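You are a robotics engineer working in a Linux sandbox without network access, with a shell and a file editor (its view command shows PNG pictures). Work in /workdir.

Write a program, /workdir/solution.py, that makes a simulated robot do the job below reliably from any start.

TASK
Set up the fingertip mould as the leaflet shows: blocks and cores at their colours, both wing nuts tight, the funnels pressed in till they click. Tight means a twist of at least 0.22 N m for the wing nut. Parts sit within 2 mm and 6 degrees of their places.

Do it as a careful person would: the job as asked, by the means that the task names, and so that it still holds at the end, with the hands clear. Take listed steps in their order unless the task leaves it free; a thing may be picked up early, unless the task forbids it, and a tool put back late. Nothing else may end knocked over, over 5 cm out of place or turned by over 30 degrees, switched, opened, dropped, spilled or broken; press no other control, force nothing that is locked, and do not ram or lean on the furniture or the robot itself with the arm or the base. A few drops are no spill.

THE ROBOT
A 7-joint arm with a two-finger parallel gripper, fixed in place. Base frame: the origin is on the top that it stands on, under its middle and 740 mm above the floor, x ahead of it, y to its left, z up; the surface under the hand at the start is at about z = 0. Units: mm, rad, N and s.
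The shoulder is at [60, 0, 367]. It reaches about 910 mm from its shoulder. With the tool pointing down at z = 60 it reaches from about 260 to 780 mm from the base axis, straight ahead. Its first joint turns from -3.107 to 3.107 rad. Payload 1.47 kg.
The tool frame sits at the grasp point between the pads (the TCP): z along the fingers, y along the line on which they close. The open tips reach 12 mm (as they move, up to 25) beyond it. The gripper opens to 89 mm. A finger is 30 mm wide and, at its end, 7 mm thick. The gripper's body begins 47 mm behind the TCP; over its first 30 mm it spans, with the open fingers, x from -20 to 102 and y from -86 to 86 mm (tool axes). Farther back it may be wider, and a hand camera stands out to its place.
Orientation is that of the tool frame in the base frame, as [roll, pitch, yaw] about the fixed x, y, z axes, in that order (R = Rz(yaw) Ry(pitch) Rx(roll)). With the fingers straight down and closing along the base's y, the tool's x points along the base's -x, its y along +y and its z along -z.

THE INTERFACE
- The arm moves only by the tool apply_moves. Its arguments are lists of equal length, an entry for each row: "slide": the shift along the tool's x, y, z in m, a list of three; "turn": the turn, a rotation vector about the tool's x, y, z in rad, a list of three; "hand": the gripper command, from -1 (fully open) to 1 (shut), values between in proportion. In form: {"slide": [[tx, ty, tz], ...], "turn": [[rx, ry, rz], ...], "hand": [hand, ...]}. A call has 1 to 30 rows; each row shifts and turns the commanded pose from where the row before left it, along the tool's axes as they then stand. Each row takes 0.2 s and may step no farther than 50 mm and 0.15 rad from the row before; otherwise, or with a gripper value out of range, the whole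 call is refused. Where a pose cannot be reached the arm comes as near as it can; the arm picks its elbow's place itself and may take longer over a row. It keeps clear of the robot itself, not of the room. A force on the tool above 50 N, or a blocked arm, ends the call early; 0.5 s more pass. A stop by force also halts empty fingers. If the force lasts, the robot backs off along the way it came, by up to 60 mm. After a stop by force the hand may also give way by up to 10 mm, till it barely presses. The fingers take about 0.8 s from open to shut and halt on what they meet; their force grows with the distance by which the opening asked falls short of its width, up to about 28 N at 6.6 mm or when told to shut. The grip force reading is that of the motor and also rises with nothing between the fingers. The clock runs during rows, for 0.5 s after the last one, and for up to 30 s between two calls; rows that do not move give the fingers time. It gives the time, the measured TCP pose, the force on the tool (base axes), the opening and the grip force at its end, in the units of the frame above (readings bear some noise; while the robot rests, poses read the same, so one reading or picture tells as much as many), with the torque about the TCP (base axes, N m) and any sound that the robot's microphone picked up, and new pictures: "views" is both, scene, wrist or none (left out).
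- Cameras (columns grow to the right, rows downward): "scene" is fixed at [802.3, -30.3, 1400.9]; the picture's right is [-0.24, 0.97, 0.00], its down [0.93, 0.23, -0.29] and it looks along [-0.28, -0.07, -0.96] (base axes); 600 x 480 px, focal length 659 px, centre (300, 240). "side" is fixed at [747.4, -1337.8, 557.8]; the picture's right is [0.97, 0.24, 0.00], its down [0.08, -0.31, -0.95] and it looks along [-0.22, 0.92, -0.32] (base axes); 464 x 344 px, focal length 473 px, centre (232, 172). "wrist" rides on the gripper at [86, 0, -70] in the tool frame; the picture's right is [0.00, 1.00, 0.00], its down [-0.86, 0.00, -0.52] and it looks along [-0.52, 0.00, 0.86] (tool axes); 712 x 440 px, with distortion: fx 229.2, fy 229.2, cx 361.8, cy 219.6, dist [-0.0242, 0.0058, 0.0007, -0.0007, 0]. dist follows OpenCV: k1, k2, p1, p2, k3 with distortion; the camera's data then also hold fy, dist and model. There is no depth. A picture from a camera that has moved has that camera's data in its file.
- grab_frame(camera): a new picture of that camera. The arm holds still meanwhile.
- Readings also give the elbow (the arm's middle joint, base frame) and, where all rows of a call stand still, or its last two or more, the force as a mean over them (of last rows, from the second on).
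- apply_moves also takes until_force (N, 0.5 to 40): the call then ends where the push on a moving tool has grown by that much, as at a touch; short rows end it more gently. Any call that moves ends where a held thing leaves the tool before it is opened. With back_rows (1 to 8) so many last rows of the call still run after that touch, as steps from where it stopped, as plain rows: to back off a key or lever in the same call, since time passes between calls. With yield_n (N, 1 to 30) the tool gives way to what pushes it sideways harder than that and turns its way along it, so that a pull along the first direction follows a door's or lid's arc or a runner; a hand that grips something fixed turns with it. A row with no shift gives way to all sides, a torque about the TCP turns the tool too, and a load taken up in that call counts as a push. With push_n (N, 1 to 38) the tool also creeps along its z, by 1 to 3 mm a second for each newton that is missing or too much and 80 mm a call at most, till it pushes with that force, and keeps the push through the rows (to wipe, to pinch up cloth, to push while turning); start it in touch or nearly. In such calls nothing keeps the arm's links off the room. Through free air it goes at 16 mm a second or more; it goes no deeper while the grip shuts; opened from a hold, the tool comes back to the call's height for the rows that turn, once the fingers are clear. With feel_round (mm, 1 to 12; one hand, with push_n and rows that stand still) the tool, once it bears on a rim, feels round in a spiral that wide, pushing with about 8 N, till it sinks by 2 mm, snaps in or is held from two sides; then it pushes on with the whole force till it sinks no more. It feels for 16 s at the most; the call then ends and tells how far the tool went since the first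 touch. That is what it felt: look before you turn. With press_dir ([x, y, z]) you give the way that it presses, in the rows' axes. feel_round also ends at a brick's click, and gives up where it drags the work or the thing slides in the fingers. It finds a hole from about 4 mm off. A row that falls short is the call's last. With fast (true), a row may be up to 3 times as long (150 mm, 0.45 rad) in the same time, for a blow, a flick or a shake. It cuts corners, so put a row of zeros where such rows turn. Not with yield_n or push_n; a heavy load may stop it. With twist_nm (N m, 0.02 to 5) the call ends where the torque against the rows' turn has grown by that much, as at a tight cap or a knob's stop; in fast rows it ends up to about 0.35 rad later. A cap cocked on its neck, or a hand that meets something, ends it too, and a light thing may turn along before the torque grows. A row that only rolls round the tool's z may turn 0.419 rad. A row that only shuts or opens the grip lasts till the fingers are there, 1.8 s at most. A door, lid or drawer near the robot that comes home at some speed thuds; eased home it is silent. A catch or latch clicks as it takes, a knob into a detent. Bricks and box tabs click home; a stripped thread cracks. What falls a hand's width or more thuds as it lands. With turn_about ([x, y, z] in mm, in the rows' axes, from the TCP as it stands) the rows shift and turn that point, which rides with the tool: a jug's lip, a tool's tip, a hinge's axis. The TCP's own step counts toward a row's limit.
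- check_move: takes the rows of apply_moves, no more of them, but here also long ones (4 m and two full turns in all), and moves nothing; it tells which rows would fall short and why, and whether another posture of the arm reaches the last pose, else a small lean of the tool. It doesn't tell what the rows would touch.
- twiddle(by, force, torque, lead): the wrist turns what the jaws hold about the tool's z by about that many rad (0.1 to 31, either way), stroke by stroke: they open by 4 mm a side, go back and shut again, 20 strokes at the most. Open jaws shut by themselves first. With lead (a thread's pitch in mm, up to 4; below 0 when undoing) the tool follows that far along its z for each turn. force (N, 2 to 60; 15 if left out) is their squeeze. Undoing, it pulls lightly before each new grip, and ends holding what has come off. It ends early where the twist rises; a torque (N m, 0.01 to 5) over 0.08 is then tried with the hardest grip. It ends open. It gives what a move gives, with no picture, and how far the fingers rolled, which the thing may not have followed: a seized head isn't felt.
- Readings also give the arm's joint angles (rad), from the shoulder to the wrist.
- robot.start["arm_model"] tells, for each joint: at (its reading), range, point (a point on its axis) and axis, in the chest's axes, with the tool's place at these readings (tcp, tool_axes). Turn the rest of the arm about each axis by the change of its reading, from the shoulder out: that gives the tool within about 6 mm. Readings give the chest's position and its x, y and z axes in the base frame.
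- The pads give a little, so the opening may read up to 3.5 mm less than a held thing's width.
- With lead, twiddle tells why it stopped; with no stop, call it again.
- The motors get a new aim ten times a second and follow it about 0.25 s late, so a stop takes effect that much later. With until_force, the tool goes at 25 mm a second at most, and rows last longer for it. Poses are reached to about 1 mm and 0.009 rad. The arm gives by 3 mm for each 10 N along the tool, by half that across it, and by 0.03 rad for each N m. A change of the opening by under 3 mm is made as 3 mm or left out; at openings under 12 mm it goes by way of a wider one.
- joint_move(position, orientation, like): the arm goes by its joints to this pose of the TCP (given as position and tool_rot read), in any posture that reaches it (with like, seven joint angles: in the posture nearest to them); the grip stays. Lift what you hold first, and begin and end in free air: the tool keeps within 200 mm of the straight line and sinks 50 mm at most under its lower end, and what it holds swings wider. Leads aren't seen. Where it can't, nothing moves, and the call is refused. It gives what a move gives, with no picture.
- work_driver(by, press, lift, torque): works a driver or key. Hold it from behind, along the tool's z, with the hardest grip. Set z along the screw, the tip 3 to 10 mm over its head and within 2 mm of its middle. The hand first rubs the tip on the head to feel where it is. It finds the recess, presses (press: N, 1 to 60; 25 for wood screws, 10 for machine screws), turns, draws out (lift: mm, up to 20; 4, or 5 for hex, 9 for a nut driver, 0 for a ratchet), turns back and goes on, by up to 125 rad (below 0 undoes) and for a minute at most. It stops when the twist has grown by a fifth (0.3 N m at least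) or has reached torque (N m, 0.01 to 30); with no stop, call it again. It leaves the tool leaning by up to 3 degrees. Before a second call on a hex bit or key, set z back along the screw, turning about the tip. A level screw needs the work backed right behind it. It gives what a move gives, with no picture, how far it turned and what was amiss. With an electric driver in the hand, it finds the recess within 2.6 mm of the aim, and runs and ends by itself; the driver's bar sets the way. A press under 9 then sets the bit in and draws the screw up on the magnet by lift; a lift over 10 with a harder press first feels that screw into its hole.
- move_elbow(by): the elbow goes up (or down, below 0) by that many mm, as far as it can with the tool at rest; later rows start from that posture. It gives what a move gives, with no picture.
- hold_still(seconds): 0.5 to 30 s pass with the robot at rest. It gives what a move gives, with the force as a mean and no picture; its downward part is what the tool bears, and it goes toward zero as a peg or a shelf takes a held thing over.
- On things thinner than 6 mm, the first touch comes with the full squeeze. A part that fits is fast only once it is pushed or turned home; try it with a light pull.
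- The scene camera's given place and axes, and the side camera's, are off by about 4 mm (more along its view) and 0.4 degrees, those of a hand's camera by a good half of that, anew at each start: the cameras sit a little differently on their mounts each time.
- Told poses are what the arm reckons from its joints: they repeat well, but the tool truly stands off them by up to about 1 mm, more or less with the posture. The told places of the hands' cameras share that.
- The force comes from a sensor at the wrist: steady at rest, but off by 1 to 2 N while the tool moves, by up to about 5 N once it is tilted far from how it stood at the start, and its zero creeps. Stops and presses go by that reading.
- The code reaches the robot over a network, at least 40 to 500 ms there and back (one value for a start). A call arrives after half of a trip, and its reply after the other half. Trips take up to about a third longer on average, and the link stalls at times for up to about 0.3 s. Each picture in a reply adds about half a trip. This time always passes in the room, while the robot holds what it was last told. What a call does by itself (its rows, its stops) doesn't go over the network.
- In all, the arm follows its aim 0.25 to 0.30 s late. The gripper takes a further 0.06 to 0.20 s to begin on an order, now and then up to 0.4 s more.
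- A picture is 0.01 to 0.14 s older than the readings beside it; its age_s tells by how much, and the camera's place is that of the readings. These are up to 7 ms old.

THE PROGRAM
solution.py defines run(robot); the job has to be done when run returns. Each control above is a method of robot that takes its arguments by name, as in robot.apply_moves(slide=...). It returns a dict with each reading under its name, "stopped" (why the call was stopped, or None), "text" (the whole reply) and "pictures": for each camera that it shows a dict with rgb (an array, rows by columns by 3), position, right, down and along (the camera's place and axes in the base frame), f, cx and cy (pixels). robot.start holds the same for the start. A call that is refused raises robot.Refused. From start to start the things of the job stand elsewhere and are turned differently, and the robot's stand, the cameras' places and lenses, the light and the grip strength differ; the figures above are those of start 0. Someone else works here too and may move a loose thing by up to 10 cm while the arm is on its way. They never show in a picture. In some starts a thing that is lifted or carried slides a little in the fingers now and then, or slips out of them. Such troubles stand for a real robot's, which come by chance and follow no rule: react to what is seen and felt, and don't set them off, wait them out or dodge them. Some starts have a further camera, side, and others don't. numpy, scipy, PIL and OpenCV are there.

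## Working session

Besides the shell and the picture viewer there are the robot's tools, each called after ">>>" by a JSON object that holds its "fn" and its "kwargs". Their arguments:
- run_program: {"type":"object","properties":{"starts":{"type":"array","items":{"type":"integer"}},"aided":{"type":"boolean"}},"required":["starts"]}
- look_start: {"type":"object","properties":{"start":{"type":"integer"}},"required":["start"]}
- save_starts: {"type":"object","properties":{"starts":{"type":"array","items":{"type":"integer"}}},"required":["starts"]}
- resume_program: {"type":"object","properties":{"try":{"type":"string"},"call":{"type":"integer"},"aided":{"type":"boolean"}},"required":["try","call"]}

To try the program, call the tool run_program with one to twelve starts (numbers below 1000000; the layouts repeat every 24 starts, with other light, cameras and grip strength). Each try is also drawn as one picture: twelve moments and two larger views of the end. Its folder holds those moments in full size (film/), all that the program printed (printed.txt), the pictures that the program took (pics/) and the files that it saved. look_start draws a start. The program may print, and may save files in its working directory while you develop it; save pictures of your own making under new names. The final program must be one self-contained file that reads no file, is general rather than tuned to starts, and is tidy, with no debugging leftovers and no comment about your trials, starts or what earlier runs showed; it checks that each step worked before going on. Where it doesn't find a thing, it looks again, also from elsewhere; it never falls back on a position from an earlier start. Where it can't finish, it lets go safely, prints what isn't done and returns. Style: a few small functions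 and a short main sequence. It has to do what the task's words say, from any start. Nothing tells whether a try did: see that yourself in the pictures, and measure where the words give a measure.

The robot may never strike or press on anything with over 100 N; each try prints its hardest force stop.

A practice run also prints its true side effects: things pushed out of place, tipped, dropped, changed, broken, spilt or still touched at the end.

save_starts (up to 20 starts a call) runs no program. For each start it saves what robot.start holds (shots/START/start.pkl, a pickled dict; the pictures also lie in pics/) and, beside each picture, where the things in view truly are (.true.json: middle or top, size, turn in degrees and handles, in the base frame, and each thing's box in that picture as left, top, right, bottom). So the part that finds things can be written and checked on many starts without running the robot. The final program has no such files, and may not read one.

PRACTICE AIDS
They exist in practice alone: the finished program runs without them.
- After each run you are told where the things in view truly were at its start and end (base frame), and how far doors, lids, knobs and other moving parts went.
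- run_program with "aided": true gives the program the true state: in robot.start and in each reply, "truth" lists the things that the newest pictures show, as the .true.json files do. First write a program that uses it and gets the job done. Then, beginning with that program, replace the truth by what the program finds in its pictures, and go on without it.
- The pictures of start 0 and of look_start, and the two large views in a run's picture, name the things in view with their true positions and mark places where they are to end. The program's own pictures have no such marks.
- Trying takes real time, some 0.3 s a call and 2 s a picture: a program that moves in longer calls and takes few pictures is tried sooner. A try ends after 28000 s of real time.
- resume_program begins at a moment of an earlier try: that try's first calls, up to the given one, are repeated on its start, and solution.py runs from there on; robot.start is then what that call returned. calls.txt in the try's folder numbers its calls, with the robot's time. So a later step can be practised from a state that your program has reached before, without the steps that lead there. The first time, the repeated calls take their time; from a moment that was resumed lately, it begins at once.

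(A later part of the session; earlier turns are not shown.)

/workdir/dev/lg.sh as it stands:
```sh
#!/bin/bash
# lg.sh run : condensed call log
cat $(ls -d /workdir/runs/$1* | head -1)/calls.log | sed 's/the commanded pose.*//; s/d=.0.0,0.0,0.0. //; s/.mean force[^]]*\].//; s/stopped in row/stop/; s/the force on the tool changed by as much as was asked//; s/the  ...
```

```bash
cd /workdir/dev; cat src/1_geo* src/3_vision*; cat off.py
```

```text
"""Set up the fingertip mould: blocks, core plate, cores, keeper bar, wing nuts, funnels.

Lengths are in mm, angles in rad, poses are 4 x 4 matrices. The mould's frame has its origin on
the table under the middle pocket, x along the pockets and y towards the leaflet.
"""
from dataclasses import dataclass, replace
from itertools import product

import cv2
import numpy as np
from scipy.spatial import ConvexHull, cKDTree
from scipy.spatial.transform import Rotation

PI = np.pi
DEG = PI / 180
X, Y, Z = np.eye(3)


class Trouble(Exception):
    """A step did not work out, but may at another attempt."""


class Failure(Exception):
    """The job cannot be finished."""


# ---------------------------------------------------------------------------------- geometry

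def shift(x=0.0, y=0.0, z=0.0):
    pose = np.eye(4)
    pose[:3, 3] = x, y, z
    return pose


def turn(rotvec):
    pose = np.eye(4)
    pose[:3, :3] = cv2.Rodrigues(np.asarray(rotvec, float))[0]
    return pose


def inverse(pose):
    return np.linalg.inv(pose)


def carry(pose, points):
    return np.asarray(points, float) @ pose[:3, :3].T + pose[:3, 3]


def nudge(pose, twist):
    """The pose shifted and turned about its own origin, in the base's axes."""
    moved = turn(twist[3:]) @ pose
    moved[:3, 3] = pose[:3, 3] + twist[:3]
    return moved


def offset(start, end):
    """The twist that nudges start to end."""
    rotvec = Rotation.from_matrix(end[:3, :3] @ start[:3, :3].T).as_rotvec()
    return np.concatenate([end[:3, 3] - start[:3, 3], rotvec])


def norm(vectors):
    return np.linalg.norm(vectors, axis=-1)


def unit(vectors):
    return vectors / (norm(vectors)[..., None] + 1e-12)


def wrap(angle):
    return (angle + PI) % (2 * PI) - PI


def heading(vector):
    return np.arctan2(vector[1], vector[0])


def box(xs, ys, zs):
    return np.array(list(product(xs, ys, zs)), float)


def ring(radius, z, x=0.0, y=0.0, corners=20):
    angles = np.arange(corners) * 2 * PI / corners
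    return np.column_stack([x + radius * np.cos(angles), y + radius * np.sin(angles), np.full(corners, z)])


def lathe(profile, x=0.0, y=0.0, corners=20):
    return np.vstack([ring(radius, z, x, y, corners) for radius, z in profile])


def oblong(length, width, z, x=0.0, y=0.0, radius=0.0):
    """The outline of a level rectangle with rounded corners, anticlockwise."""
    arc = np.linspace(0, PI / 2, 4) if radius else [0]
    return np.array([[x + sx * (length / 2 - radius) + radius * np.cos(a + k * PI / 2),
                      y + sy * (width / 2 - radius) + radius * np.sin(a + k * PI / 2), z]
                     for k, (sx, sy) in enumerate([(1, 1), (-1, 1), (-1, -1), (1, -1)]) for a in arc])


def slab(length, width, zs, x=0.0, y=0.0, radius=0.0):
    return np.vstack([oblong(length, width, z, x, y, radius) for z in zs])


class Shape:
    """A body made of convex solids, with the rims of its holes as further edges, and maybe a dark mouth on top."""

    def __init__(self, solids, rims=(), spacing=3.0, mouth=None):
        self.solids, self.mouth = solids, mouth
        self.corners = np.vstack(solids)
        self.middle = (self.corners.min(0) + self.corners.max(0)) / 2
        self.boxes = np.array([[solid.min(0), solid.max(0)] for solid in solids])
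        self.radius = norm(self.corners - self.middle).max()
        self.planes, edges, normals, cloud = [], [], [], []
        for solid in solids:
            hull = ConvexHull(solid)
            self.planes.append(np.unique(hull.equations.round(5), axis=0))
            for face, (triangle, neighbours) in enumerate(zip(hull.simplices, hull.neighbors)):
                cloud.append(self.fill(solid[triangle], spacing))
                for k, other in enumerate(neighbours):
                    pair = hull.equations[[face, other], :3]
                    if other > face and pair[0] @ pair[1] < 0.9999:
                        edges.append(solid[np.delete(triangle, k)])
                        normals.append(pair)
        for rim in rims:
            normal = unit(np.cross(rim[1] - rim[0], rim[2] - rim[1]))
            edges.extend(np.stack([rim, np.roll(rim, -1, 0)], 1))
            normals.extend([[normal, normal]] * len(rim))
        self.edges, self.normals = np.array(edges), np.array(normals)
        cloud = np.vstack([self.corners] + cloud)
        self.cloud = cloud[np.unique(np.round(cloud / spacing), axis=0, return_index=True)[1]]

    @staticmethod
    def fill(triangle, spacing):
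        """Points spread over a triangle."""
        count = int(norm(triangle - np.roll(triangle, 1, 0)).max() / spacing) + 1
        a, b = (index / count for index in np.triu_indices(count + 1))
        return np.column_stack([a, b - a, 1 - b]) @ triangle

    def hides(self, points, eye):
        """Which of the points this body hides from the eye (all in its own frame)."""
        hidden = np.zeros(len(points), bool)
        near = norm(np.cross(unit(points - eye), self.middle - eye)) < self.radius
        for planes in self.planes if near.any() else ():
            height = points[near] @ planes[:, :3].T + planes[:, 3] + 0.15
            slope = (eye - points[near]) @ planes[:, :3].T + 1e-9
            crossing = -height / slope
            hidden[near] |= np.where(slope < 0, crossing, 0).max(1) < np.where(slope > 0, crossing, 1).min(1)
        return hidden
# ------------------------------------------------------------------------------------ vision

FINE_REACH = 4


def camera_pose(picture):
    pose = shift(*picture["position"])
    pose[:3, :3] = Rotation.from_matrix(np.column_stack([picture["right"], picture["down"], picture["along"]])).as_matrix()
    return pose


class View:
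    """One picture with its camera, which sits on a carrier in the pose given by mount."""

    def __init__(self, picture, carrier, mount, hand=()):
        self.rgb, self.carrier, self.mount = np.asarray(picture["rgb"], np.float32), carrier, mount
        self.focal = np.array([picture["f"], picture.get("fy", picture["f"])])
        self.centre = np.array([picture["cx"], picture["cy"]]) - 0.5
        self.distortion = np.asarray(picture.get("dist", np.zeros(5)), float)
        self.size = np.array(self.rgb.shape[1::-1])
        self.hand = list(hand)
        self.masks = self.classify(np.log(cv2.GaussianBlur(self.rgb, (0, 0), 0.6) + 4))

    def classify(self, log):
        """A mask for each colour, judged against the table's colour, the commonest warm one in reach."""
        spots = np.array([[x, y, 0] for x in range(150, 800, 12) for y in range(-650, 500, 12)], float)
        spots = sample(log, self.project(spots[self.sees(spots)])[None])[0] if self.sees(spots).any() else log[::9, ::9]
        spots = spots.reshape(-1, 3)
        warmth = spots[:, 0] - spots[:, 2]
        spots, warmth = spots[spots[:, 1] > 4.2], warmth[spots[:, 1] > 4.2]
        levels = np.arange(-0.1, 0.7, 0.01)
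        usual = levels[np.argmax((abs(warmth - levels[:, None]) < 0.04).sum(1) * (levels + 0.15) ** 2)]
        red, green, blue = np.moveaxis(log - np.median(spots[np.argsort(abs(warmth - usual))[:len(spots) // 8 + 1]], 0), 2, 0)
        light, cool = (red + green + blue) / 3, blue - red
        masks = {"red": (red - green > 0.5) & (green - blue < 0.3), "yellow": green - blue > 0.25,
                 "blue": (cool > 0.75) & (blue > -1.9), "black": (light < -0.75) & (abs(cool - 0.3) < 0.45),
                 "cream": (cool > 0.085) & (cool < 0.21 + 0.11 * light) & (light > -0.6),
                 "grey": (cool > 0.13) & (cool < 0.55) & (light > -0.8),
                 "table": (abs(red - green) < 0.1) & (abs(cool) < 0.13)}
        return {colour: mask.astype(np.float32) for colour, mask in masks.items()}

    @property
    def pose(self):
        return self.carrier @ self.mount

    @property
    def eye(self):
        return self.pose[:3, 3]

    def project(self, points):
        local = carry(inverse(self.pose), points)
        x, y = np.moveaxis(np.clip(local[..., :2] / np.maximum(local[..., 2:], 1), -2.5, 2.5), -1, 0)
        k1, k2, p1, p2, k3 = self.distortion
        r2 = x * x + y * y
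        scale = 1 + r2 * (k1 + r2 * (k2 + r2 * k3))
        return np.stack([x * scale + 2 * p1 * x * y + p2 * (r2 + 2 * x * x),
                         y * scale + 2 * p2 * x * y + p1 * (r2 + 2 * y * y)], -1) * self.focal + self.centre

    def ray(self, pixel):
        point = ((np.asarray(pixel, float) - self.centre) / self.focal).reshape(1, 1, 2)
        return self.pose[:3, :3] @ np.append(cv2.undistortPoints(point, np.eye(3), self.distortion), 1)

    def ground(self, pixel, height):
        """Where the pixel's ray meets a level plane."""
        ray = self.ray(pixel)
        return self.eye + ray * (height - self.eye[2]) / min(ray[2], -1e-6)

    def sees(self, points, things=()):
        """Which of the points are in the picture and hidden neither by the hand nor by the things."""
        pixels = self.project(points)
        seen = ((pixels > 4) & (pixels < self.size - 5)).all(1) & (carry(inverse(self.pose), points)[:, 2] > 20)
        for thing in [*self.hand, *things]:
            seen[seen] = ~thing.hides(points[seen], self.eye)
        return seen


def sample(image, pixels):
    pixels = np.asarray(pixels, np.float32)
    return cv2.remap(image, pixels[..., 0], pixels[..., 1], cv2.INTER_CUBIC, borderMode=cv2.BORDER_REPLICATE)


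def outline(view, thing, others=()):
    """Points on the thing's edges in view: places, pixels, outward pixel normals, and which are contour."""
    shape, eye = thing.shape, carry(inverse(thing.pose), view.eye)
    facing = np.einsum("ekj,ej->ek", shape.normals, eye - shape.edges[:, 0]) > 0
    bend = (shape.normals[:, 0] * shape.normals[:, 1]).sum(1)
    contour = facing[:, 0] != facing[:, 1]
    use = contour | (facing.all(1) & ((bend > 0.99995) | (bend < 0.3)))
    ends = carry(thing.pose, shape.edges[use])
    pixels = view.project(ends)
    counts = np.clip(np.round(norm(pixels[:, 0] - pixels[:, 1]) / 2.5), 1, 60).astype(int)
    edge = np.repeat(np.arange(len(ends)), counts)
    along = (np.arange(len(edge)) - (np.cumsum(counts) - counts)[edge] + 0.5) / counts[edge]
    direction = ends[edge, 1] - ends[edge, 0]
    points = ends[edge, 0] + along[:, None] * direction
    seen = view.sees(points, [thing, *others])
    points, direction, edge = points[seen], direction[seen], edge[seen]
    pixels = view.project(points)
    normals = unit(view.project(points + 1e-3 * direction) - pixels) @ np.array([[0, 1], [-1, 0]])
    outward = view.project(points + 0.1 * shape.normals[use][edge].sum(1) @ thing.pose[:3, :3].T) - pixels
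    normals *= np.where((normals * outward).sum(1) < 0, -1, 1)[:, None]
    return points, pixels, normals, contour[use][edge]


def find_edges(view, pixels, normals, reach, colour, contour):
    """How far along each normal the picture has an edge, and how clear that edge is (0 to 1)."""
    steps = np.arange(-np.ceil(reach) - 1, np.ceil(reach) + 1.1, 0.5)
    lines = pixels[:, None] + steps[:, None] * normals[:, None]
    sideways = (normals @ np.array([[0, 1], [-1, 0]]))[:, None]
    profile = sum(sample(view.rgb, lines + k * sideways) for k in (-1, 0, 1)) / 3
    change = profile[:, 2:] - profile[:, :-2]
    slope = norm(2 * change - change.mean(2, keepdims=True))
    before, here, after, steps = slope[:, :-2], slope[:, 1:-1], slope[:, 2:], steps[2:-2]
    likeness = np.ones(here.shape)
    if colour:
        inside, outside = (sample(view.masks[colour], lines[:, 2:-2] + k * normals[:, None]).clip(0, 1) for k in (-1.5, 2.5))
        likeness = 0.15 + 0.85 * np.where(contour[:, None], inside * (1 - 0.5 * outside), np.maximum(inside, outside))
    merit = ((here >= before) & (here > after)) * np.sqrt(here) * likeness * np.exp(-(steps / reach) ** 2)
    best = np.arange(len(pixels)), merit.argmax(1)
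    fine = 0.25 * (before - after)[best] / np.minimum((before - 2 * here + after)[best], -1e-6)
    return steps[best[1]] + np.clip(fine, -0.5, 0.5), np.clip((here[best] - 4) / 12, 0, 1) * likeness[best] * (merit[best] > 0)


def find_drift(view, pixels, normals, reach):
    """The common shift of the pixels, up to reach, that brings most of them onto edges of the picture."""
    steps = np.arange(-reach, reach + 0.5)
    drifts = np.array(list(product(steps, steps)))
    spots, normals = pixels[::1 + len(pixels) // 150, None] + drifts, normals[::1 + len(pixels) // 150, None]
    change = norm(sample(view.rgb, spots + normals) - sample(view.rgb, spots - normals))
    return drifts[(np.tanh(change / 50).mean(0) * (1 - 0.1 * (norm(drifts) / reach) ** 2)).argmax()]


def edge_equations(view, thing, others, reach, frame):
    """Pixel misfits of the edges, their weights, and their slopes by the thing's and the camera's twist."""
    points, pixels, normals, contour = outline(view, thing, others)
    if len(points) == 0:
        return np.zeros(0), np.zeros(0), np.zeros((0, 12))
    drift = find_drift(view, pixels, normals, reach) if reach > FINE_REACH else np.zeros(2)
    misfit, weight = find_edges(view, pixels + drift, normals, min(reach, FINE_REACH), thing.colour, contour)
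    misfit += normals @ drift
    local = carry(inverse(view.pose), points)
    scaled = normals * view.focal / local[:, 2:]
    in_camera = np.column_stack([scaled, -(scaled * local[:, :2]).sum(1) / local[:, 2]])
    in_frame = in_camera @ view.pose[:3, :3].T @ frame[:3, :3]
    return misfit, weight, np.hstack([in_frame, np.cross(carry(inverse(frame), points), in_frame),
                                      -in_camera, -np.cross(local, in_camera)])


def fit(thing, views, spread, others=(), reaches=(8, 4, 3, 2, 1.5), frame=None, camera_spread=np.zeros(6)):
    """Move the thing till its edges match the pictures; tell the share of its edges that then do.

    spread holds how far its pose may be off along and about the axes of the frame (the base's axes
    through its middle, if none is given). With a camera_spread the views' common camera mount is adjusted too.
    """
    frame, scale = shift(*thing.middle) if frame is None else frame, np.concatenate([spread, camera_spread])
    start, mount, state, moved = inverse(frame) @ thing.pose, views[0].mount.copy(), np.zeros(12), frame
    for reach in reaches:
        misfit, weight, slopes = map(np.concatenate, zip(*[edge_equations(v, thing, others, reach, moved) for v in views]))
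        slopes, step = slopes * scale, np.zeros(12)
        for noise in np.linspace(reach, min(reach, FINE_REACH), 5):
            trust = weight / (1 + ((misfit - slopes @ step) / (noise / 4)) ** 2) / (0.5 * noise) ** 2
            step = np.linalg.solve(slopes.T * trust @ slopes + np.eye(12), slopes.T * trust @ misfit - state)
        state += step
        moved = frame @ nudge(np.eye(4), (scale * state)[:6])
        thing.pose = moved @ start
        if camera_spread.any():
            views[0].mount[:] = mount @ nudge(np.eye(4), (scale * state)[6:])
    return float(np.mean(weight * (abs(misfit - slopes @ step) < 0.8))) if len(misfit) > 15 else 0.0


def evidence(view, spots, colour, things):
    """For a grid of spots: 1 where the view shows the colour, -1 where it shows another, 0 where it cannot tell."""
    def at_height(height):
        return view.eye + rays * (height - view.eye[2]) / rays[:, 2:]

    value, rays = 2 * sample(view.masks[colour], view.project(spots)).clip(0, 1).ravel() - 1, spots.reshape(-1, 3) - view.eye
    value *= view.sees(at_height(0), [thing for thing in things if thing.colour == "any"])
    for thing in things:
        if thing.colour == colour:
            behind = thing.hides(at_height(0), view.eye)
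            value[behind] *= ~view.sees(at_height(thing.cloud[:, 2].max())[behind], things)
    value[value < 0] *= 0.3 + 0.7 * view.sees(at_height(max(0, spots[0, 0, 2] - 20))[value < 0], things)
    return value.reshape(spots.shape[:2])


def level_grid(centre, half_x, half_y, cell, height=12.0):
    """A level grid of spots, by default at the usual height of parts on the table."""
    xs, ys = (middle + cell * np.arange(-(half // cell), half // cell + 1) for middle, half in zip(centre, (half_x, half_y)))
    return np.stack(np.meshgrid(xs, ys, [height]), -1)[:, :, 0]


def blobs(part, views, things, spots):
    """The spots of a grid where the views agree on a patch of the part's colour, each after its merit, the best first."""
    cell = norm(spots[0, 0] - spots[0, 1])
    plans = np.array([evidence(view, spots, part.colour, things) for view in views])
    weights = np.array([norm(spots - view.eye) ** -2 for view in views]) * 400 ** 2
    plan = ((plans * weights).sum(0) / ((abs(plans) * weights).sum(0) + 0.3)).astype(np.float32)
    size = np.ptp(part.shape.corners, axis=0).prod() ** (1 / 3) / cell
    sharp, narrow, wide = (cv2.GaussianBlur(plan, (0, 0), blur) for blur in (1, 0.25 * size, 1.2 * size))
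    merit = narrow - 0.7 * wide
    peaks = (merit == cv2.dilate(merit, np.ones((7, 7)))) & (merit > 0.1) & (sharp > -0.3) & (wide < 0.1) & (norm(spots) < 960)
    return sorted(zip(merit[peaks], spots[peaks]), key=lambda blob: -blob[0])


def silhouette(thing, eye, spots):
    """A template on the grid: positive where the eye sees the thing, negative just around it."""
    def shadow(*solids):
        mask = np.zeros(spots.shape[:2], np.uint8)
        for solid in solids:
            rays = carry(thing.pose, solid) - eye
            flat = (eye + rays * (spots[0, 0, 2] - eye[2]) / rays[:, 2:] - spots[0, 0])[:, :2] / norm(spots[0, 0] - spots[0, 1])
            cv2.fillConvexPoly(mask, cv2.convexHull(np.round(flat * 16).astype(np.int32)), 255, cv2.LINE_AA, 4)
        return np.maximum(0, mask.astype(np.float32) / 128 - 1)

    inner = shadow(*thing.shape.solids)
    around = cv2.dilate(inner, np.ones((5, 5))) - inner
    if thing.shape.mouth is not None and thing.pose[:3, 2] @ (eye - thing.middle) > 0:
        inner *= 1 - shadow(thing.shape.mouth)
    return 0.65 * inner / (inner.sum() + 1) - 0.35 * around / (around.sum() + 1)


def match(part, poses, views, things, spot, count=5):
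    """Those of the poses, moved to near a spot, whose silhouettes suit the views best."""
    radius = part.shape.radius
    cell, half, slack = min(3.0, radius / 15), radius + 15, 0.3 * radius + 15 if radius < 100 else radius
    spots, window = (level_grid(spot, size, size, cell, spot[2]) for size in (half + slack, half))
    plans = cv2.merge([evidence(view, spots, part.colour, things) for view in views])
    found = []
    for pose in poses:
        there = part.at(shift(*spot[:2]) @ pose)
        merits = cv2.matchTemplate(plans, cv2.merge([silhouette(there, view.eye, window) for view in views]), cv2.TM_CCORR)
        _, merit, _, (i, j) = cv2.minMaxLoc(merits)
        found.append((merit / len(views), shift(*(spots[j, i] - window[0, 0])) @ there.pose))
    best = []
    for merit, pose in sorted(found, key=lambda guess: -guess[0]):
        if len(best) < count and all(norm(offset(pose, other)[3:]) > 19 * DEG for _, other in best):
            best.append((merit, pose))
    return [pose for merit, pose in best if merit > max(0.3, best[0][0] - 0.12)]


def views_of(spot, views, things, count=4):
    """The nearest of the views that look down on a spot with nothing large in the way."""
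    around = spot + ring(14, 0, corners=6)
    costs = [norm(spot - view.eye) / (view.sees(around, things).mean() ** 2 + 1e-9) for view in views]
    return [views[i] for i in np.argsort(costs) if costs[i] < 900 and unit(views[i].eye - spot)[2] > 0.45][:count]


def lay_flat(part, things):
    """If the part lies very nearly as at rest, or roughly so with nothing to lean on, take it to lie just so; tell if it does."""
    level_roll(part)
    cloud = part.cloud
    leeway = 3 if all(box_distances(carry(inverse(thing.pose), cloud), thing.shape.boxes).min() > 3 for thing in things) else 1
    for rest in [home for home in part.homes if norm(offset(home, part.pose)[:2]) < 4] + part.kind.rests:
        up, height = part.pose[:3, :3] @ rest[2, :3], carry(rest, part.shape.middle)[2]
        if up[2] > np.cos(leeway * (1.3 / part.shape.radius + 0.003)) and -5 < part.middle[2] - height < 2.2 * leeway:
            part.pose = shift(*part.middle[:2], height) @ turn(np.cross(up, Z)) @ shift(*-part.middle) @ part.pose
            return True
    return False


def level_roll(part):
    """Turn a lying round part about its own axis till its x is level."""
    if part.kind.turns > 2 and abs(part.pose[2, 2]) < 0.9:
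        part.pose = part.pose @ turn(Z * np.arctan2(-part.pose[2, 0], part.pose[2, 1]))


def appraise(part, pose, views, things):
    """Refine a guess of a part's pose; give its rank among guesses, its merit by edges and silhouettes, and the pose."""
    there = part.at(pose)
    merit = fit(there, views, [5, 5, 3, 0.12, 0.12, 0.12], things, (4, 3, 2, 2, 1.5, 1.5))
    if lay_flat(there, things):
        fit(there, views, [1.5, 1.5, 0, 0, 0, 0.03], things, (2, 1.5))
    half, cell = part.shape.radius + 15, min(3.0, part.shape.radius / 15)
    spots = level_grid(there.middle, half, half, cell, there.middle[2])
    merit += np.mean([(evidence(view, spots, part.colour, things) * silhouette(there, view.eye, spots)).sum() for view in views])
    merit *= all(norm(there.middle - thing.middle) > 12 for thing in things if thing.kind is part.kind)
    edges, unhidden = (sum(len(outline(view, there, others)[0]) for view in views) for others in (things, ()))
    merit *= min(1, 3 * edges / (unhidden + 1))
    return merit + 0.35 * np.log(edges + 1), merit, there.pose


def tumbled(part, views, things, spots):
    """Guesses for a part that lies on other things: in any attitude, about as high as the views agree best."""
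    peaks = [blob for height in range(0, 101, 8) for blob in blobs(part, views, things, spots + Z * height)[:1]]
    if not peaks:
        return []
    spot, random = max(peaks, key=lambda blob: blob[0])[1], np.random.default_rng(0)

    def lifted(pose, rise):
        return shift(*Z * (spot[2] + rise) - carry(pose, part.shape.middle)) @ pose

    poses = [lifted(turn(rotvec), random.normal(0, 4)) for rotvec in Rotation.random(1500, 0).as_rotvec()]
    poses += [lifted(rest, rise) for rest in part.kind.rests for rise in range(-12, 13, 4)]
    poses = [lifted(turn(random.normal(0, 0.15 * spread, 3)) @ pose, part.at(pose).middle[2] - spot[2] + random.normal(0, 4 * spread))
             for pose in match(part, poses, views, things, spot, 12) for spread in [0] + [1] * 80]
    return match(part, poses, views, things, spot, 8)


def locate(part, views, things, spots, anyhow=False):
    """The pose of a part that is where last known, in its rack or on the grid of spots (at rest, or anyhow); or None."""
    screens, found = [thing for thing in things if thing.shape.radius > 150], [(0, 0, None)]
    for guess in part.homes if part.pose is None else [part.pose]:
        near = views_of(part.at(guess).middle, views, screens)
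        found += [appraise(part, guess, near, things)] if near else []
    for _, spot in blobs(part, views, things, spots)[:4]:
        near = views_of(spot, views, screens)
        if near:
            found += [appraise(part, pose, near, things) for pose in match(part, part.kind.rests, near, things, spot)]
        if any(merit > 1.4 for _, merit, _ in found):
            break
    if anyhow and all(merit < 1.15 for _, merit, _ in found):
        found += [appraise(part, pose, views, things) for pose in tumbled(part, views, things, spots)]
    return max(found, key=lambda guess: guess[0] * (guess[1] > 0.85))[2]
"offline helpers"
import pickle, glob, numpy as np, cv2, sys
sys.path.insert(0,'/workdir/dev')
from sol import *
import vis, truth
np.set_printoptions(precision=3,suppress=True,linewidth=160)
def rdir(run): return sorted(glob.glob('/workdir/runs/'+run.split('/')[-1]+'*'),key=len)[0]
def replies(run):
    f=open(rdir(run)+'/replies.pkl','rb'); out=[]
    while True:
        try: out.append(pickle.load(f))
        except EOFError: break
    for l in open(f.name.replace('replies.pkl','calls.log')):
        if 'REFUSED' in l: out.insert(int(l.split()[0]),('refused',{},{}))
    return out
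def pose_of(r):
    p=shift(*r['position']); p[:3,:3]=Rotation.from_euler('xyz',r['tool_rot']).as_matrix(); return p
def hand_thing(pose,width):
    boxes = hand_boxes(width)[:-2]
    return Thing("hand", Shape([box(*(limits + [[-1], [1]]).T) for limits in boxes], spacing=99), pose)
def wviews(run,fix=None):
    V=[]; last=None; R=replies(run)
    if fix is None: fix=inverse(pose_of(R[0][2]))@camera_pose(R[0][2]['pictures']['wrist'])
    for i,(n,kw,r) in enumerate(R):
        if 'position' in r: last=r
        if n!='start' and 'wrist' in r.get('pictures',{}):
            v=View(r['pictures']['wrist'],pose_of(last),fix,[hand_thing(pose_of(last),last['grip_width'])]); v.call=i; v.tool=pose_of(last); v.truth=r.get('truth'); v.width=last['grip_width']; V.append(v)
    return V
def draw(view,things,z=2,crop=None,others=None,gain=1.0):
    im=cv2.resize(np.clip(view.rgb*gain,0,255).astype(np.uint8),None,fx=z,fy=z,interpolation=cv2.INTER_CUBIC)
    for t in things:
        if t.pose is None: continue
        _,px,_,c=outline(view,t,[o for o in (things if others is None else others) if o is not t and o.pose is not None])
        for p in px: cv2.circle(im,(int(round((p[0]+.5)*z*16-8)),int(round((p[1]+.5)*z*16-8))),10 if z>2 else 6,(255,0,255),-1,shift=4)
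    if crop is not None:
        c=view.project(np.array(crop[0],float)); h=crop[1]
        im=cv2.getRectSubPix(im,(int(2*h*z),int(2*h*z)),(float(c[0]*z),float(c[1]*z)))
    return im
def survey(s):
    c=pickle.load(open('/workdir/dev/cals.pkl','rb'))[s]; V=wviews(c['run'],c['fix']); b=Bench(None); b.set_mould(c['mould']); return b,V
def maskim(v):
    im=np.full(v.rgb.shape,110,np.uint8)
    for k,c in dict(table=(150,130,90),grey=(0,160,120),white=(255,255,255),black=(0,0,0),red=(255,0,0),yellow=(255,255,0),blue=(0,0,255)).items():
        if k in v.masks: im[v.masks[k]>0]=c
    return im
def closeups(run):
    c=pickle.load(open(rdir(run)+'/cal.pkl','rb')); V=wviews(run,c['fix']); b=Bench(None); b.set_mould(c['mould'])
    for p,q in zip(b.parts,c['parts']): p.pose=q
    return b,{i:[V[k] for k in ks] for i,ks in c['idx'].items()}
def zoom(view,things,P,half=45,z=4,gain=1.0):
    c=np.round(view.project(np.array(P,float)))-half
    im=cv2.warpAffine(np.clip(view.rgb*gain,0,255).astype(np.uint8),np.array([[1/z,0,c[0]],[0,1/z,c[1]]]),(2*half*z,2*half*z),flags=cv2.INTER_CUBIC|cv2.WARP_INVERSE_MAP)
    for t in things:
        for p in (outline(view,t,[o for o in things if o is not t])[1]-c)*z: cv2.circle(im,(int(p[0]*16),int(p[1]*16)),12,(0,255,0) if t.colour=='red' else (255,0,255),-1,cv2.LINE_AA,shift=4)
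    return im
def fits(run):
    f=open(rdir(run)+'/fits.pkl','rb'); out=[]
    while True:
        try: out.append(pickle.load(f))
        except EOFError: return out
def state(run,name): return pickle.load(open(rdir(run)+f'/{name}.pkl','rb'))

def bench_at(run,k):
    c=state(run,f's{k}'); b=Bench(None); b.board.pose=c['board']; b.set_mould(c['mould'])
    b.labels=[Thing('label',LABEL,b.mould.pose@shift(x),k) for x,k in zip(STATIONS,c['labels'])]
    for p,(q,pl) in zip(b.parts,c['parts']): p.pose,p.placed=q,pl
    return b,c
def inspections(run):
    "step number, part name, last call before, logged middle"
    import re
    k=0; last=0; out=[]
    for l in open(rdir(run)+'/calls.log'):
        if '=====' in l: k=int(l.split()[2]); name=' '.join(l.split()[4:])
        elif l[0].isdigit(): last=int(l.split()[0])
        elif k and 'locate '+name in l and (not out or out[-1][2]!=last):
            m=re.search(r'\[(.*)\]',l); out.append((k,name,last,m and np.array(eval(m.group(1)))))
    return out

class Lazy(View):
    "view whose masks are made on demand"
    def __init__(self,picture,carrier,mount,width):
        self.pic,self.carrier,self.mount,self.width=picture,carrier,mount,width
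        self.focal = np.array([picture["f"], picture.get("fy", picture["f"])]); self.centre = np.array([picture["cx"], picture["cy"]]) - 0.5
        self.distortion = np.asarray(picture.get("dist", np.zeros(5)), float); self.size=np.array(picture['rgb'].shape[1::-1]); self.hand=[]
    def full(self):
        v=View(self.pic,self.carrier,self.mount,[hand_thing(self.carrier,self.width)]); v.call,v.truth,v.tool,v.width=self.call,self.truth,self.carrier,self.width; return v
def lviews(run,fix):
    V=[]
    for i,(n,kw,r) in enumerate(replies(run)):
        if n!='start' and 'wrist' in r.get('pictures',{}):
            v=Lazy(r['pictures']['wrist'],pose_of(r),fix,r['grip_width']); v.call=i; v.truth=r.get('truth'); V.append(v)
    return V
```

```bash
cd /workdir/dev; ./lg.sh 047_start40 > /tmp/l40; grep -n "=====\|TROUBLE\|DROP" /tmp/l40 | head -60; ls ../runs/047_start40 ../runs/047_start40/film; cat ../runs/047_start40/printed.txt | head -40
```

```text
38:  # ===== 1 put red block
87:  # DROP red block [475.5 -37.7 100.2]
90:  # TROUBLE dropped for the test
158:  # ===== 2 put yellow block
190:  # DROP yellow block [ 612.  -145.2  203.1]
193:  # TROUBLE dropped for the test
284:  # ===== 3 put blue block
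307:  # DROP blue block [ 558.5 -120.3  124.6]
310:  # TROUBLE dropped for the test
390:  # ===== 4 put core plate
416:  # DROP core plate [454.  147.5  92.9]
419:  # TROUBLE dropped for the test
458:  # ===== 5 put red core
481:  # DROP red core [440.4  73.7 129.3]
484:  # TROUBLE dropped for the test
../runs/047_start40:
calls.log
calls.txt
film
film.png
fits.pkl
pics
printed.txt
replies.pkl
s1.pkl
s2.pkl
s3.pkl
s4.pkl
s5.pkl
solution.py

../runs/047_start40/film:
00_0s.png
01_35s.png
02_101s.png
03_151s.png
04_216s.png
05_308s.png
06_428s.png
07_587s.png
08_806s.png
09_945s.png
10_1105s.png
11_1259s.png
red block: dropped for the test
yellow block: dropped for the test
blue block: dropped for the test
core plate: dropped for the test
red core: dropped for the test
Stopped: gave up on the red core. Not done: hang cores, lay bar, fit nuts, fit funnels
calls 634 time 1029 cpu 163
```

```bash
cd /workdir/dev; sed -n 484,580p /tmp/l40
```

```text
  # TROUBLE dropped for the test
323 n=1 h=-0.03 -> [440.7,74.2,129.8] [-0.5,0.2,0.1] [-0.04,-0.07,0] 45.5 []
324 n=4 d=[0,0,-60] h=-0.03 -> [440.8,74.8,190.3] [-0.7,0.6,0] [-0.09,-0.09,0] 45.5 
325 joint  -> [448.8,88,176] [-0.7,1.4,-0.4] [-0.19,-0.05,0.08] 45.5 
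326 n=1 h=-0.03 -> [448.7,87.9,176.2] [-0.8,1.4,-0.5] [-0.2,-0.07,0.08] 45.5 []
327 joint  -> [448.7,59.8,219.9] [-1,-0.6,-0.3] [0.08,-0.11,-0.06] 45.5 
328 joint  -> [448.8,60.1,175.5] [-0.8,-0.7,-0.3] [0.11,-0.09,-0.05] 45.5 
329 n=1 h=-0.03 -> [448.8,60.1,175.8] [-0.9,-0.6,-0.3] [0.09,-0.1,-0.05] 45.5 []
330 joint  -> [441,151.6,220.4] [-0.7,1.2,0.1] [-0.16,-0.07,0.03] 45.5 
331 joint  -> [439.7,151.5,150.3] [-0.5,1,-0.2] [-0.15,-0.05,0.02] 45.5 
332 n=1 h=-0.03 -> [440.4,151.4,150.9] [-0.4,1.1,-0.3] [-0.16,-0.04,0.01] 45.5 []
  # locate red core (([409.26, 100.24,  11.89]), 75)
  # fit blue core 0.8 [ 0.15 -0.11  0.5 ] [-0.3   0.41  0.1 ]
  # plan red core 2 None 0.4s
  # plan red core 192 None 1.3s
  # plan red core 0 None 0.0s
  # plan red core 192 None 1.9s
333 n=1 h=1.0 -> [440.4,151.5,150.9] [-0.5,1,-0.1] [-0.15,-0.04,0.02] 0.0 []
334 joint  -> [398.5,113,125.5] [-0.5,0.3,-0.2] [-0.04,-0.07,-0.01] 0.0 
335 until_force=7.0 n=10 d=[0,0,60] h=1.0 -> [399.3,112.7,65.6] [-0.8,0.1,-0.3] [-0.01,-0.1,0] 0.0 
336 until_force=3.0 n=9 d=[0,0,13] h=1.0 -> [398.9,112.7,56.6] [-0.5,0.3,0.2] [-0.04,-0.06,0] 0.0 ["stop 8: ; 
337 n=1 d=[0,0,1.2] h=1.0 -> [398.8,112.7,56.5] [-1.2,0.2,2.7] [-0.05,-0.04,0] 0.0 
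338 until_force=15 n=12 d=[13.4,-32.3,0] h=1.0 -> [431,100,56.6] [-2,1.4,3.7] [0.08,-0.04,0] 0.0 
339 n=1 d=[0,0,-12] h=1.0 -> [431.5,99.7,67] [-0.6,0.4,-0.2] [-0.06,-0.07,0] 0.0 
340 n=3 d=[0,0,-60] h=1.0 -> [430.4,99.3,127.2] [-0.9,0.1,-0.1] [-0.02,-0.1,-0.01] 0.0 
341 joint  -> [423.3,91.9,126.2] [-1,-0.1,-0.2] [0.02,-0.09,-0.03] 0.0 
342 n=1 h=1.0 -> [423.1,91.9,126.2] [-1,-0.2,-0.4] [0.04,-0.09,-0.03] 0.0 []
343 joint  -> [409.1,117,125.8] [-0.7,1.2,-0.4] [-0.17,-0.06,0.04] 0.0 
344 n=1 h=1.0 -> [409.5,116.7,125.9] [-0.5,1.3,-0.3] [-0.19,-0.05,0.02] 0.0 []
345 joint  -> [486.5,100.1,101.1] [-1.1,0.8,-0.4] [-0.11,-0.1,0.05] 0.0 
346 n=1 h=1.0 -> [486.3,100.2,101.1] [-1.2,0.8,-0.3] [-0.11,-0.11,0.05] 0.0 []
  # locate red core (([431.48,  89.94,  11.89]), 75)
  # fit blue core 0.73 [-0.39  0.   -0.34] [ 0.38 -0.22  0.04]
  # plan red core 2 cost 2.4 w18 open28.0 rel28.0 lean 45,-30 tcp[-12.68   0.    45.96] 0.7s
347 n=1 h=0.37 -> [486.4,100.2,101] [-1.1,0.8,-0.3] [-0.11,-0.11,0.04] 28.1 []
348 joint  -> [397.7,143.3,129.9] [-0.8,0.5,-0.2] [-0.06,-0.1,0.02] 28.1 
349 joint  -> [397,143.3,72.7] [-0.9,0.8,-0.2] [-0.07,-0.12,0.02] 28.1 
350 n=1 h=0.37 -> [397.4,142.9,73] [-0.8,0.8,0.1] [-0.06,-0.1,0.01] 28.1 []
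  # fit red core 0.93 [ 0.44  0.15 -0.04] [-0.05 -0.03 -0.35]
351 n=1 d=[0.1,-0.7,20.1] h=0.37 -> [405.9,131.4,58.9] [-1.1,0.9,-0.5] [-0.12,-0.15,0.03] 28.1 
352 until_force=6 n=6 d=[0,0,40] h=0.37 -> [420.6,107.2,30.6] [-0.9,0.7,-0.2] [-0.08,-0.11,0.02] 28.1 
353 n=1 h=1.0 -> [420.6,107.4,30.7] [-1,0.8,-0.2] [-0.08,-0.13,0.04] 18.0 []
354 n=1 h=1.0 -> [420.5,107.4,30.7] [-1,0.7,0] [-0.06,-0.13,0.04] 18.0 []
  # fit red core 0.8 [-0.27  0.03  0.22] [ 0.01 -0.66  0.01]
355 until_force=20 n=5 d=[31.8,0,-31.8] h=1.0 -> [420.3,107.2,75.2] [-1,0.3,-0.3] [-0.03,-0.12,0.05] 18.0 
356 joint  -> [420.7,106.2,169.9] [-0.8,0.5,-0.7] [-0.11,-0.14,0.02] 18.0 
357 joint  -> [477.7,-50.5,170.4] [-1,-0.5,-0.5] [0.08,-0.08,-0.06] 18.0 
358 joint  -> [478,-50,113.4] [-1.2,-0.7,-0.5] [0.11,-0.11,-0.09] 18.0 
359 n=1 h=1.0 -> [478.4,-50.3,114] [-1.1,-0.5,-0.5] [0.08,-0.11,-0.07] 18.0 []
  # fit red core 0.68 [-0.04 -0.06 -0.15] [ 0.  0. -0.]
  # fit core plate 0.83 [ 0.31 -0.13  0.33] [-0.   -0.01  0.09]
360 until_force=10 n=1 d=[4.1,-0.1,6.5] h=1.0 -> [477.9,-49.9,106.6] [-1.2,-0.3,-0.5] [0.05,-0.11,-0.06] 18.0 
361 until_force=9.0 n=1 d=[2.5,0,4.3] h=1.0 -> [478.2,-50.1,101.6] [-1.3,-0.5,-0.3] [0.07,-0.14,-0.08] 18.0 
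362 until_force=5.0 n=7 d=[4.5,0,7.8] h=1.0 -> [478,-50.1,92.7] [-1.4,-0.6,-0.4] [0.09,-0.15,-0.09] 18.0 
363 n=1 h=0.37 -> [478.3,-50.1,91.7] [-1.3,-0.5,-0.3] [0.07,-0.13,-0.08] 28.1 []
364 n=5 d=[0,0,-60] h=0.37 -> [499.4,-71.4,144.2] [-1.1,-0.6,-0.3] [0.09,-0.11,-0.08] 28.1 
365 n=1 h=0.37 -> [498.9,-70.9,144.1] [-1.2,-0.6,-0.3] [0.09,-0.11,-0.08] 28.1 []
  # fit core plate 0.82 [ 0.01  0.27 -0.21] [ 0.39 -0.13  0.16]
  # fit red core 0.05 [-0.43 -0.4   0.04] [ 0.05 -0.05  0.94]
366 joint  -> [482.9,-49.2,168.9] [-0.7,0,-0.2] [0,-0.07,-0.02] 28.1 
367 n=1 h=0.37 -> [483.1,-49.2,168.7] [-1.1,0,-0.4] [0.01,-0.11,-0.02] 28.1 []
368 joint  -> [469.1,-24.1,168.9] [-0.4,0.9,-0.2] [-0.12,-0.03,0.01] 28.1 
369 n=1 h=0.37 -> [469.4,-24.6,168.7] [-0.6,1.1,-0.2] [-0.14,-0.06,0.03] 28.1 []
370 joint  -> [469.4,-118.5,143.4] [-0.9,-1,-0.4] [0.15,-0.12,-0.04] 28.1 
371 n=1 h=0.37 -> [469.3,-118.2,143.5] [-1,-1,-0.5] [0.16,-0.14,-0.05] 28.1 []
  # fit red core 0.24 [0.01 0.33 0.08] [ 0.23 -0.11  0.39]
372 joint  -> [476.9,-27,168.5] [-0.8,1.6,-0.4] [-0.22,-0.07,0.09] 28.1 
373 n=1 h=0.37 -> [477,-26.9,168.5] [-1,1.2,-0.4] [-0.17,-0.09,0.08] 28.1 []
374 joint  -> [477.3,-55.4,169.2] [-1.3,-1,-0.4] [0.15,-0.16,-0.1] 28.1 
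375 n=1 h=0.37 -> [477.2,-55.1,169.2] [-1.4,-0.9,-0.2] [0.13,-0.17,-0.1] 28.1 []
376 joint  -> [468.8,36.8,143.8] [-0.6,1,0] [-0.12,-0.07,0.02] 28.1 
377 n=1 h=0.37 -> [468.8,36.4,143.7] [-0.5,1.1,-0.2] [-0.15,-0.05,0.01] 28.1 []
  # locate red core (([468.74, -40.8 ,  64.87]), 0)
  # fit blue core 0.71 [ 0.16 -0.05 -0.22] [-0.25 -0.25 -0.26]
  # plan red core 2 cost 0.1 w30 open46.0 rel40.0 lean 0,0 tcp[ 0.    0.   47.13] 0.7s
378 n=1 h=-0.03 -> [468.8,36.4,143.7] [-0.5,1,-0.2] [-0.15,-0.05,0.01] 46.1 []
379 joint  -> [468.2,-40.6,150.8] [-0.7,0.1,0.2] [-0.02,-0.09,-0.01] 46.1 
380 n=1 h=-0.03 -> [468.3,-40.5,150.9] [-0.8,0.1,-0.1] [-0.01,-0.11,-0.01] 46.1 []
  # fit red core 0.88 [-0.19 -0.16 -0.19] [ 0.02 -0.12  0.08]
381 n=1 d=[-0.4,-0.1,20.2] h=-0.03 -> [468.4,-40.5,130.6] [-0.8,-0.2,0.2] [0.03,-0.11,0] 46.1 
382 until_force=6 n=6 d=[0,0,40] h=-0.03 -> [468.3,-40.8,91] [-0.6,-0.2,0.1] [0.02,-0.09,0] 46.1 
383 n=1 h=1.0 -> [468,-40.8,90.7] [-0.7,-0.3,0.3] [0.06,-0.1,0] 29.9 []
384 n=1 h=1.0 -> [468,-40.8,90.7] [-0.6,-0.1,0.1] [0.03,-0.08,0] 29.9 []
  # fit red core 0.47 [-0.35  0.05  0.05] [-0.03 -0.08  0.02]
  # fit red core 0.47 [-0.07  0.03 -3.19] [-0.   -0.02  0.  ]
  # fit red core 0.07 [0.02 0.01 1.24] [-0.  0.  0.]
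  # fit red core 0.32 [ 0.03  0.01 -0.02] [-0.    0.08  0.  ]
  # fit red core 0.2 [0.   0.   1.88] [-0.    0.03  0.  ]
  # fit red core 0.21 [-0.07 -0.   -1.61] [ 0.   -0.04 -0.  ]
  # fit red core 0.49 [-1.27  0.03  1.12] [-0.11  0.16  0.07]
385 until_force=20 n=5 d=[0.1,0.2,-45] h=1.0 -> [468.5,-40.7,136.6] [-0.7,0.1,-0.4] [-0.01,-0.09,-0.01] 29.9 
386 joint  -> [468.7,-40.6,115] [-0.9,0.2,-0.3] [-0.04,-0.12,0] 29.9 
387 n=1 h=1.0 -> [468.6,-40.7,115.2] [-0.9,0.1,-0.2] [-0.02,-0.12,-0.01] 29.9 []
  # fit red core 0.58 [-0.05  0.09 -0.03] [-0.01 -0.    0.  ]
  # fit red core 0.57 [-0.09  0.08 -3.03] [-0.01 -0.15  0.  ]
  # fit red core 0.15 [0.03 0.07 1.75] [-0.    0.01  0.  ]
  # fit red core 0.39 [0.07 0.07 0.41] [-0.    0.16  0.  ]
```

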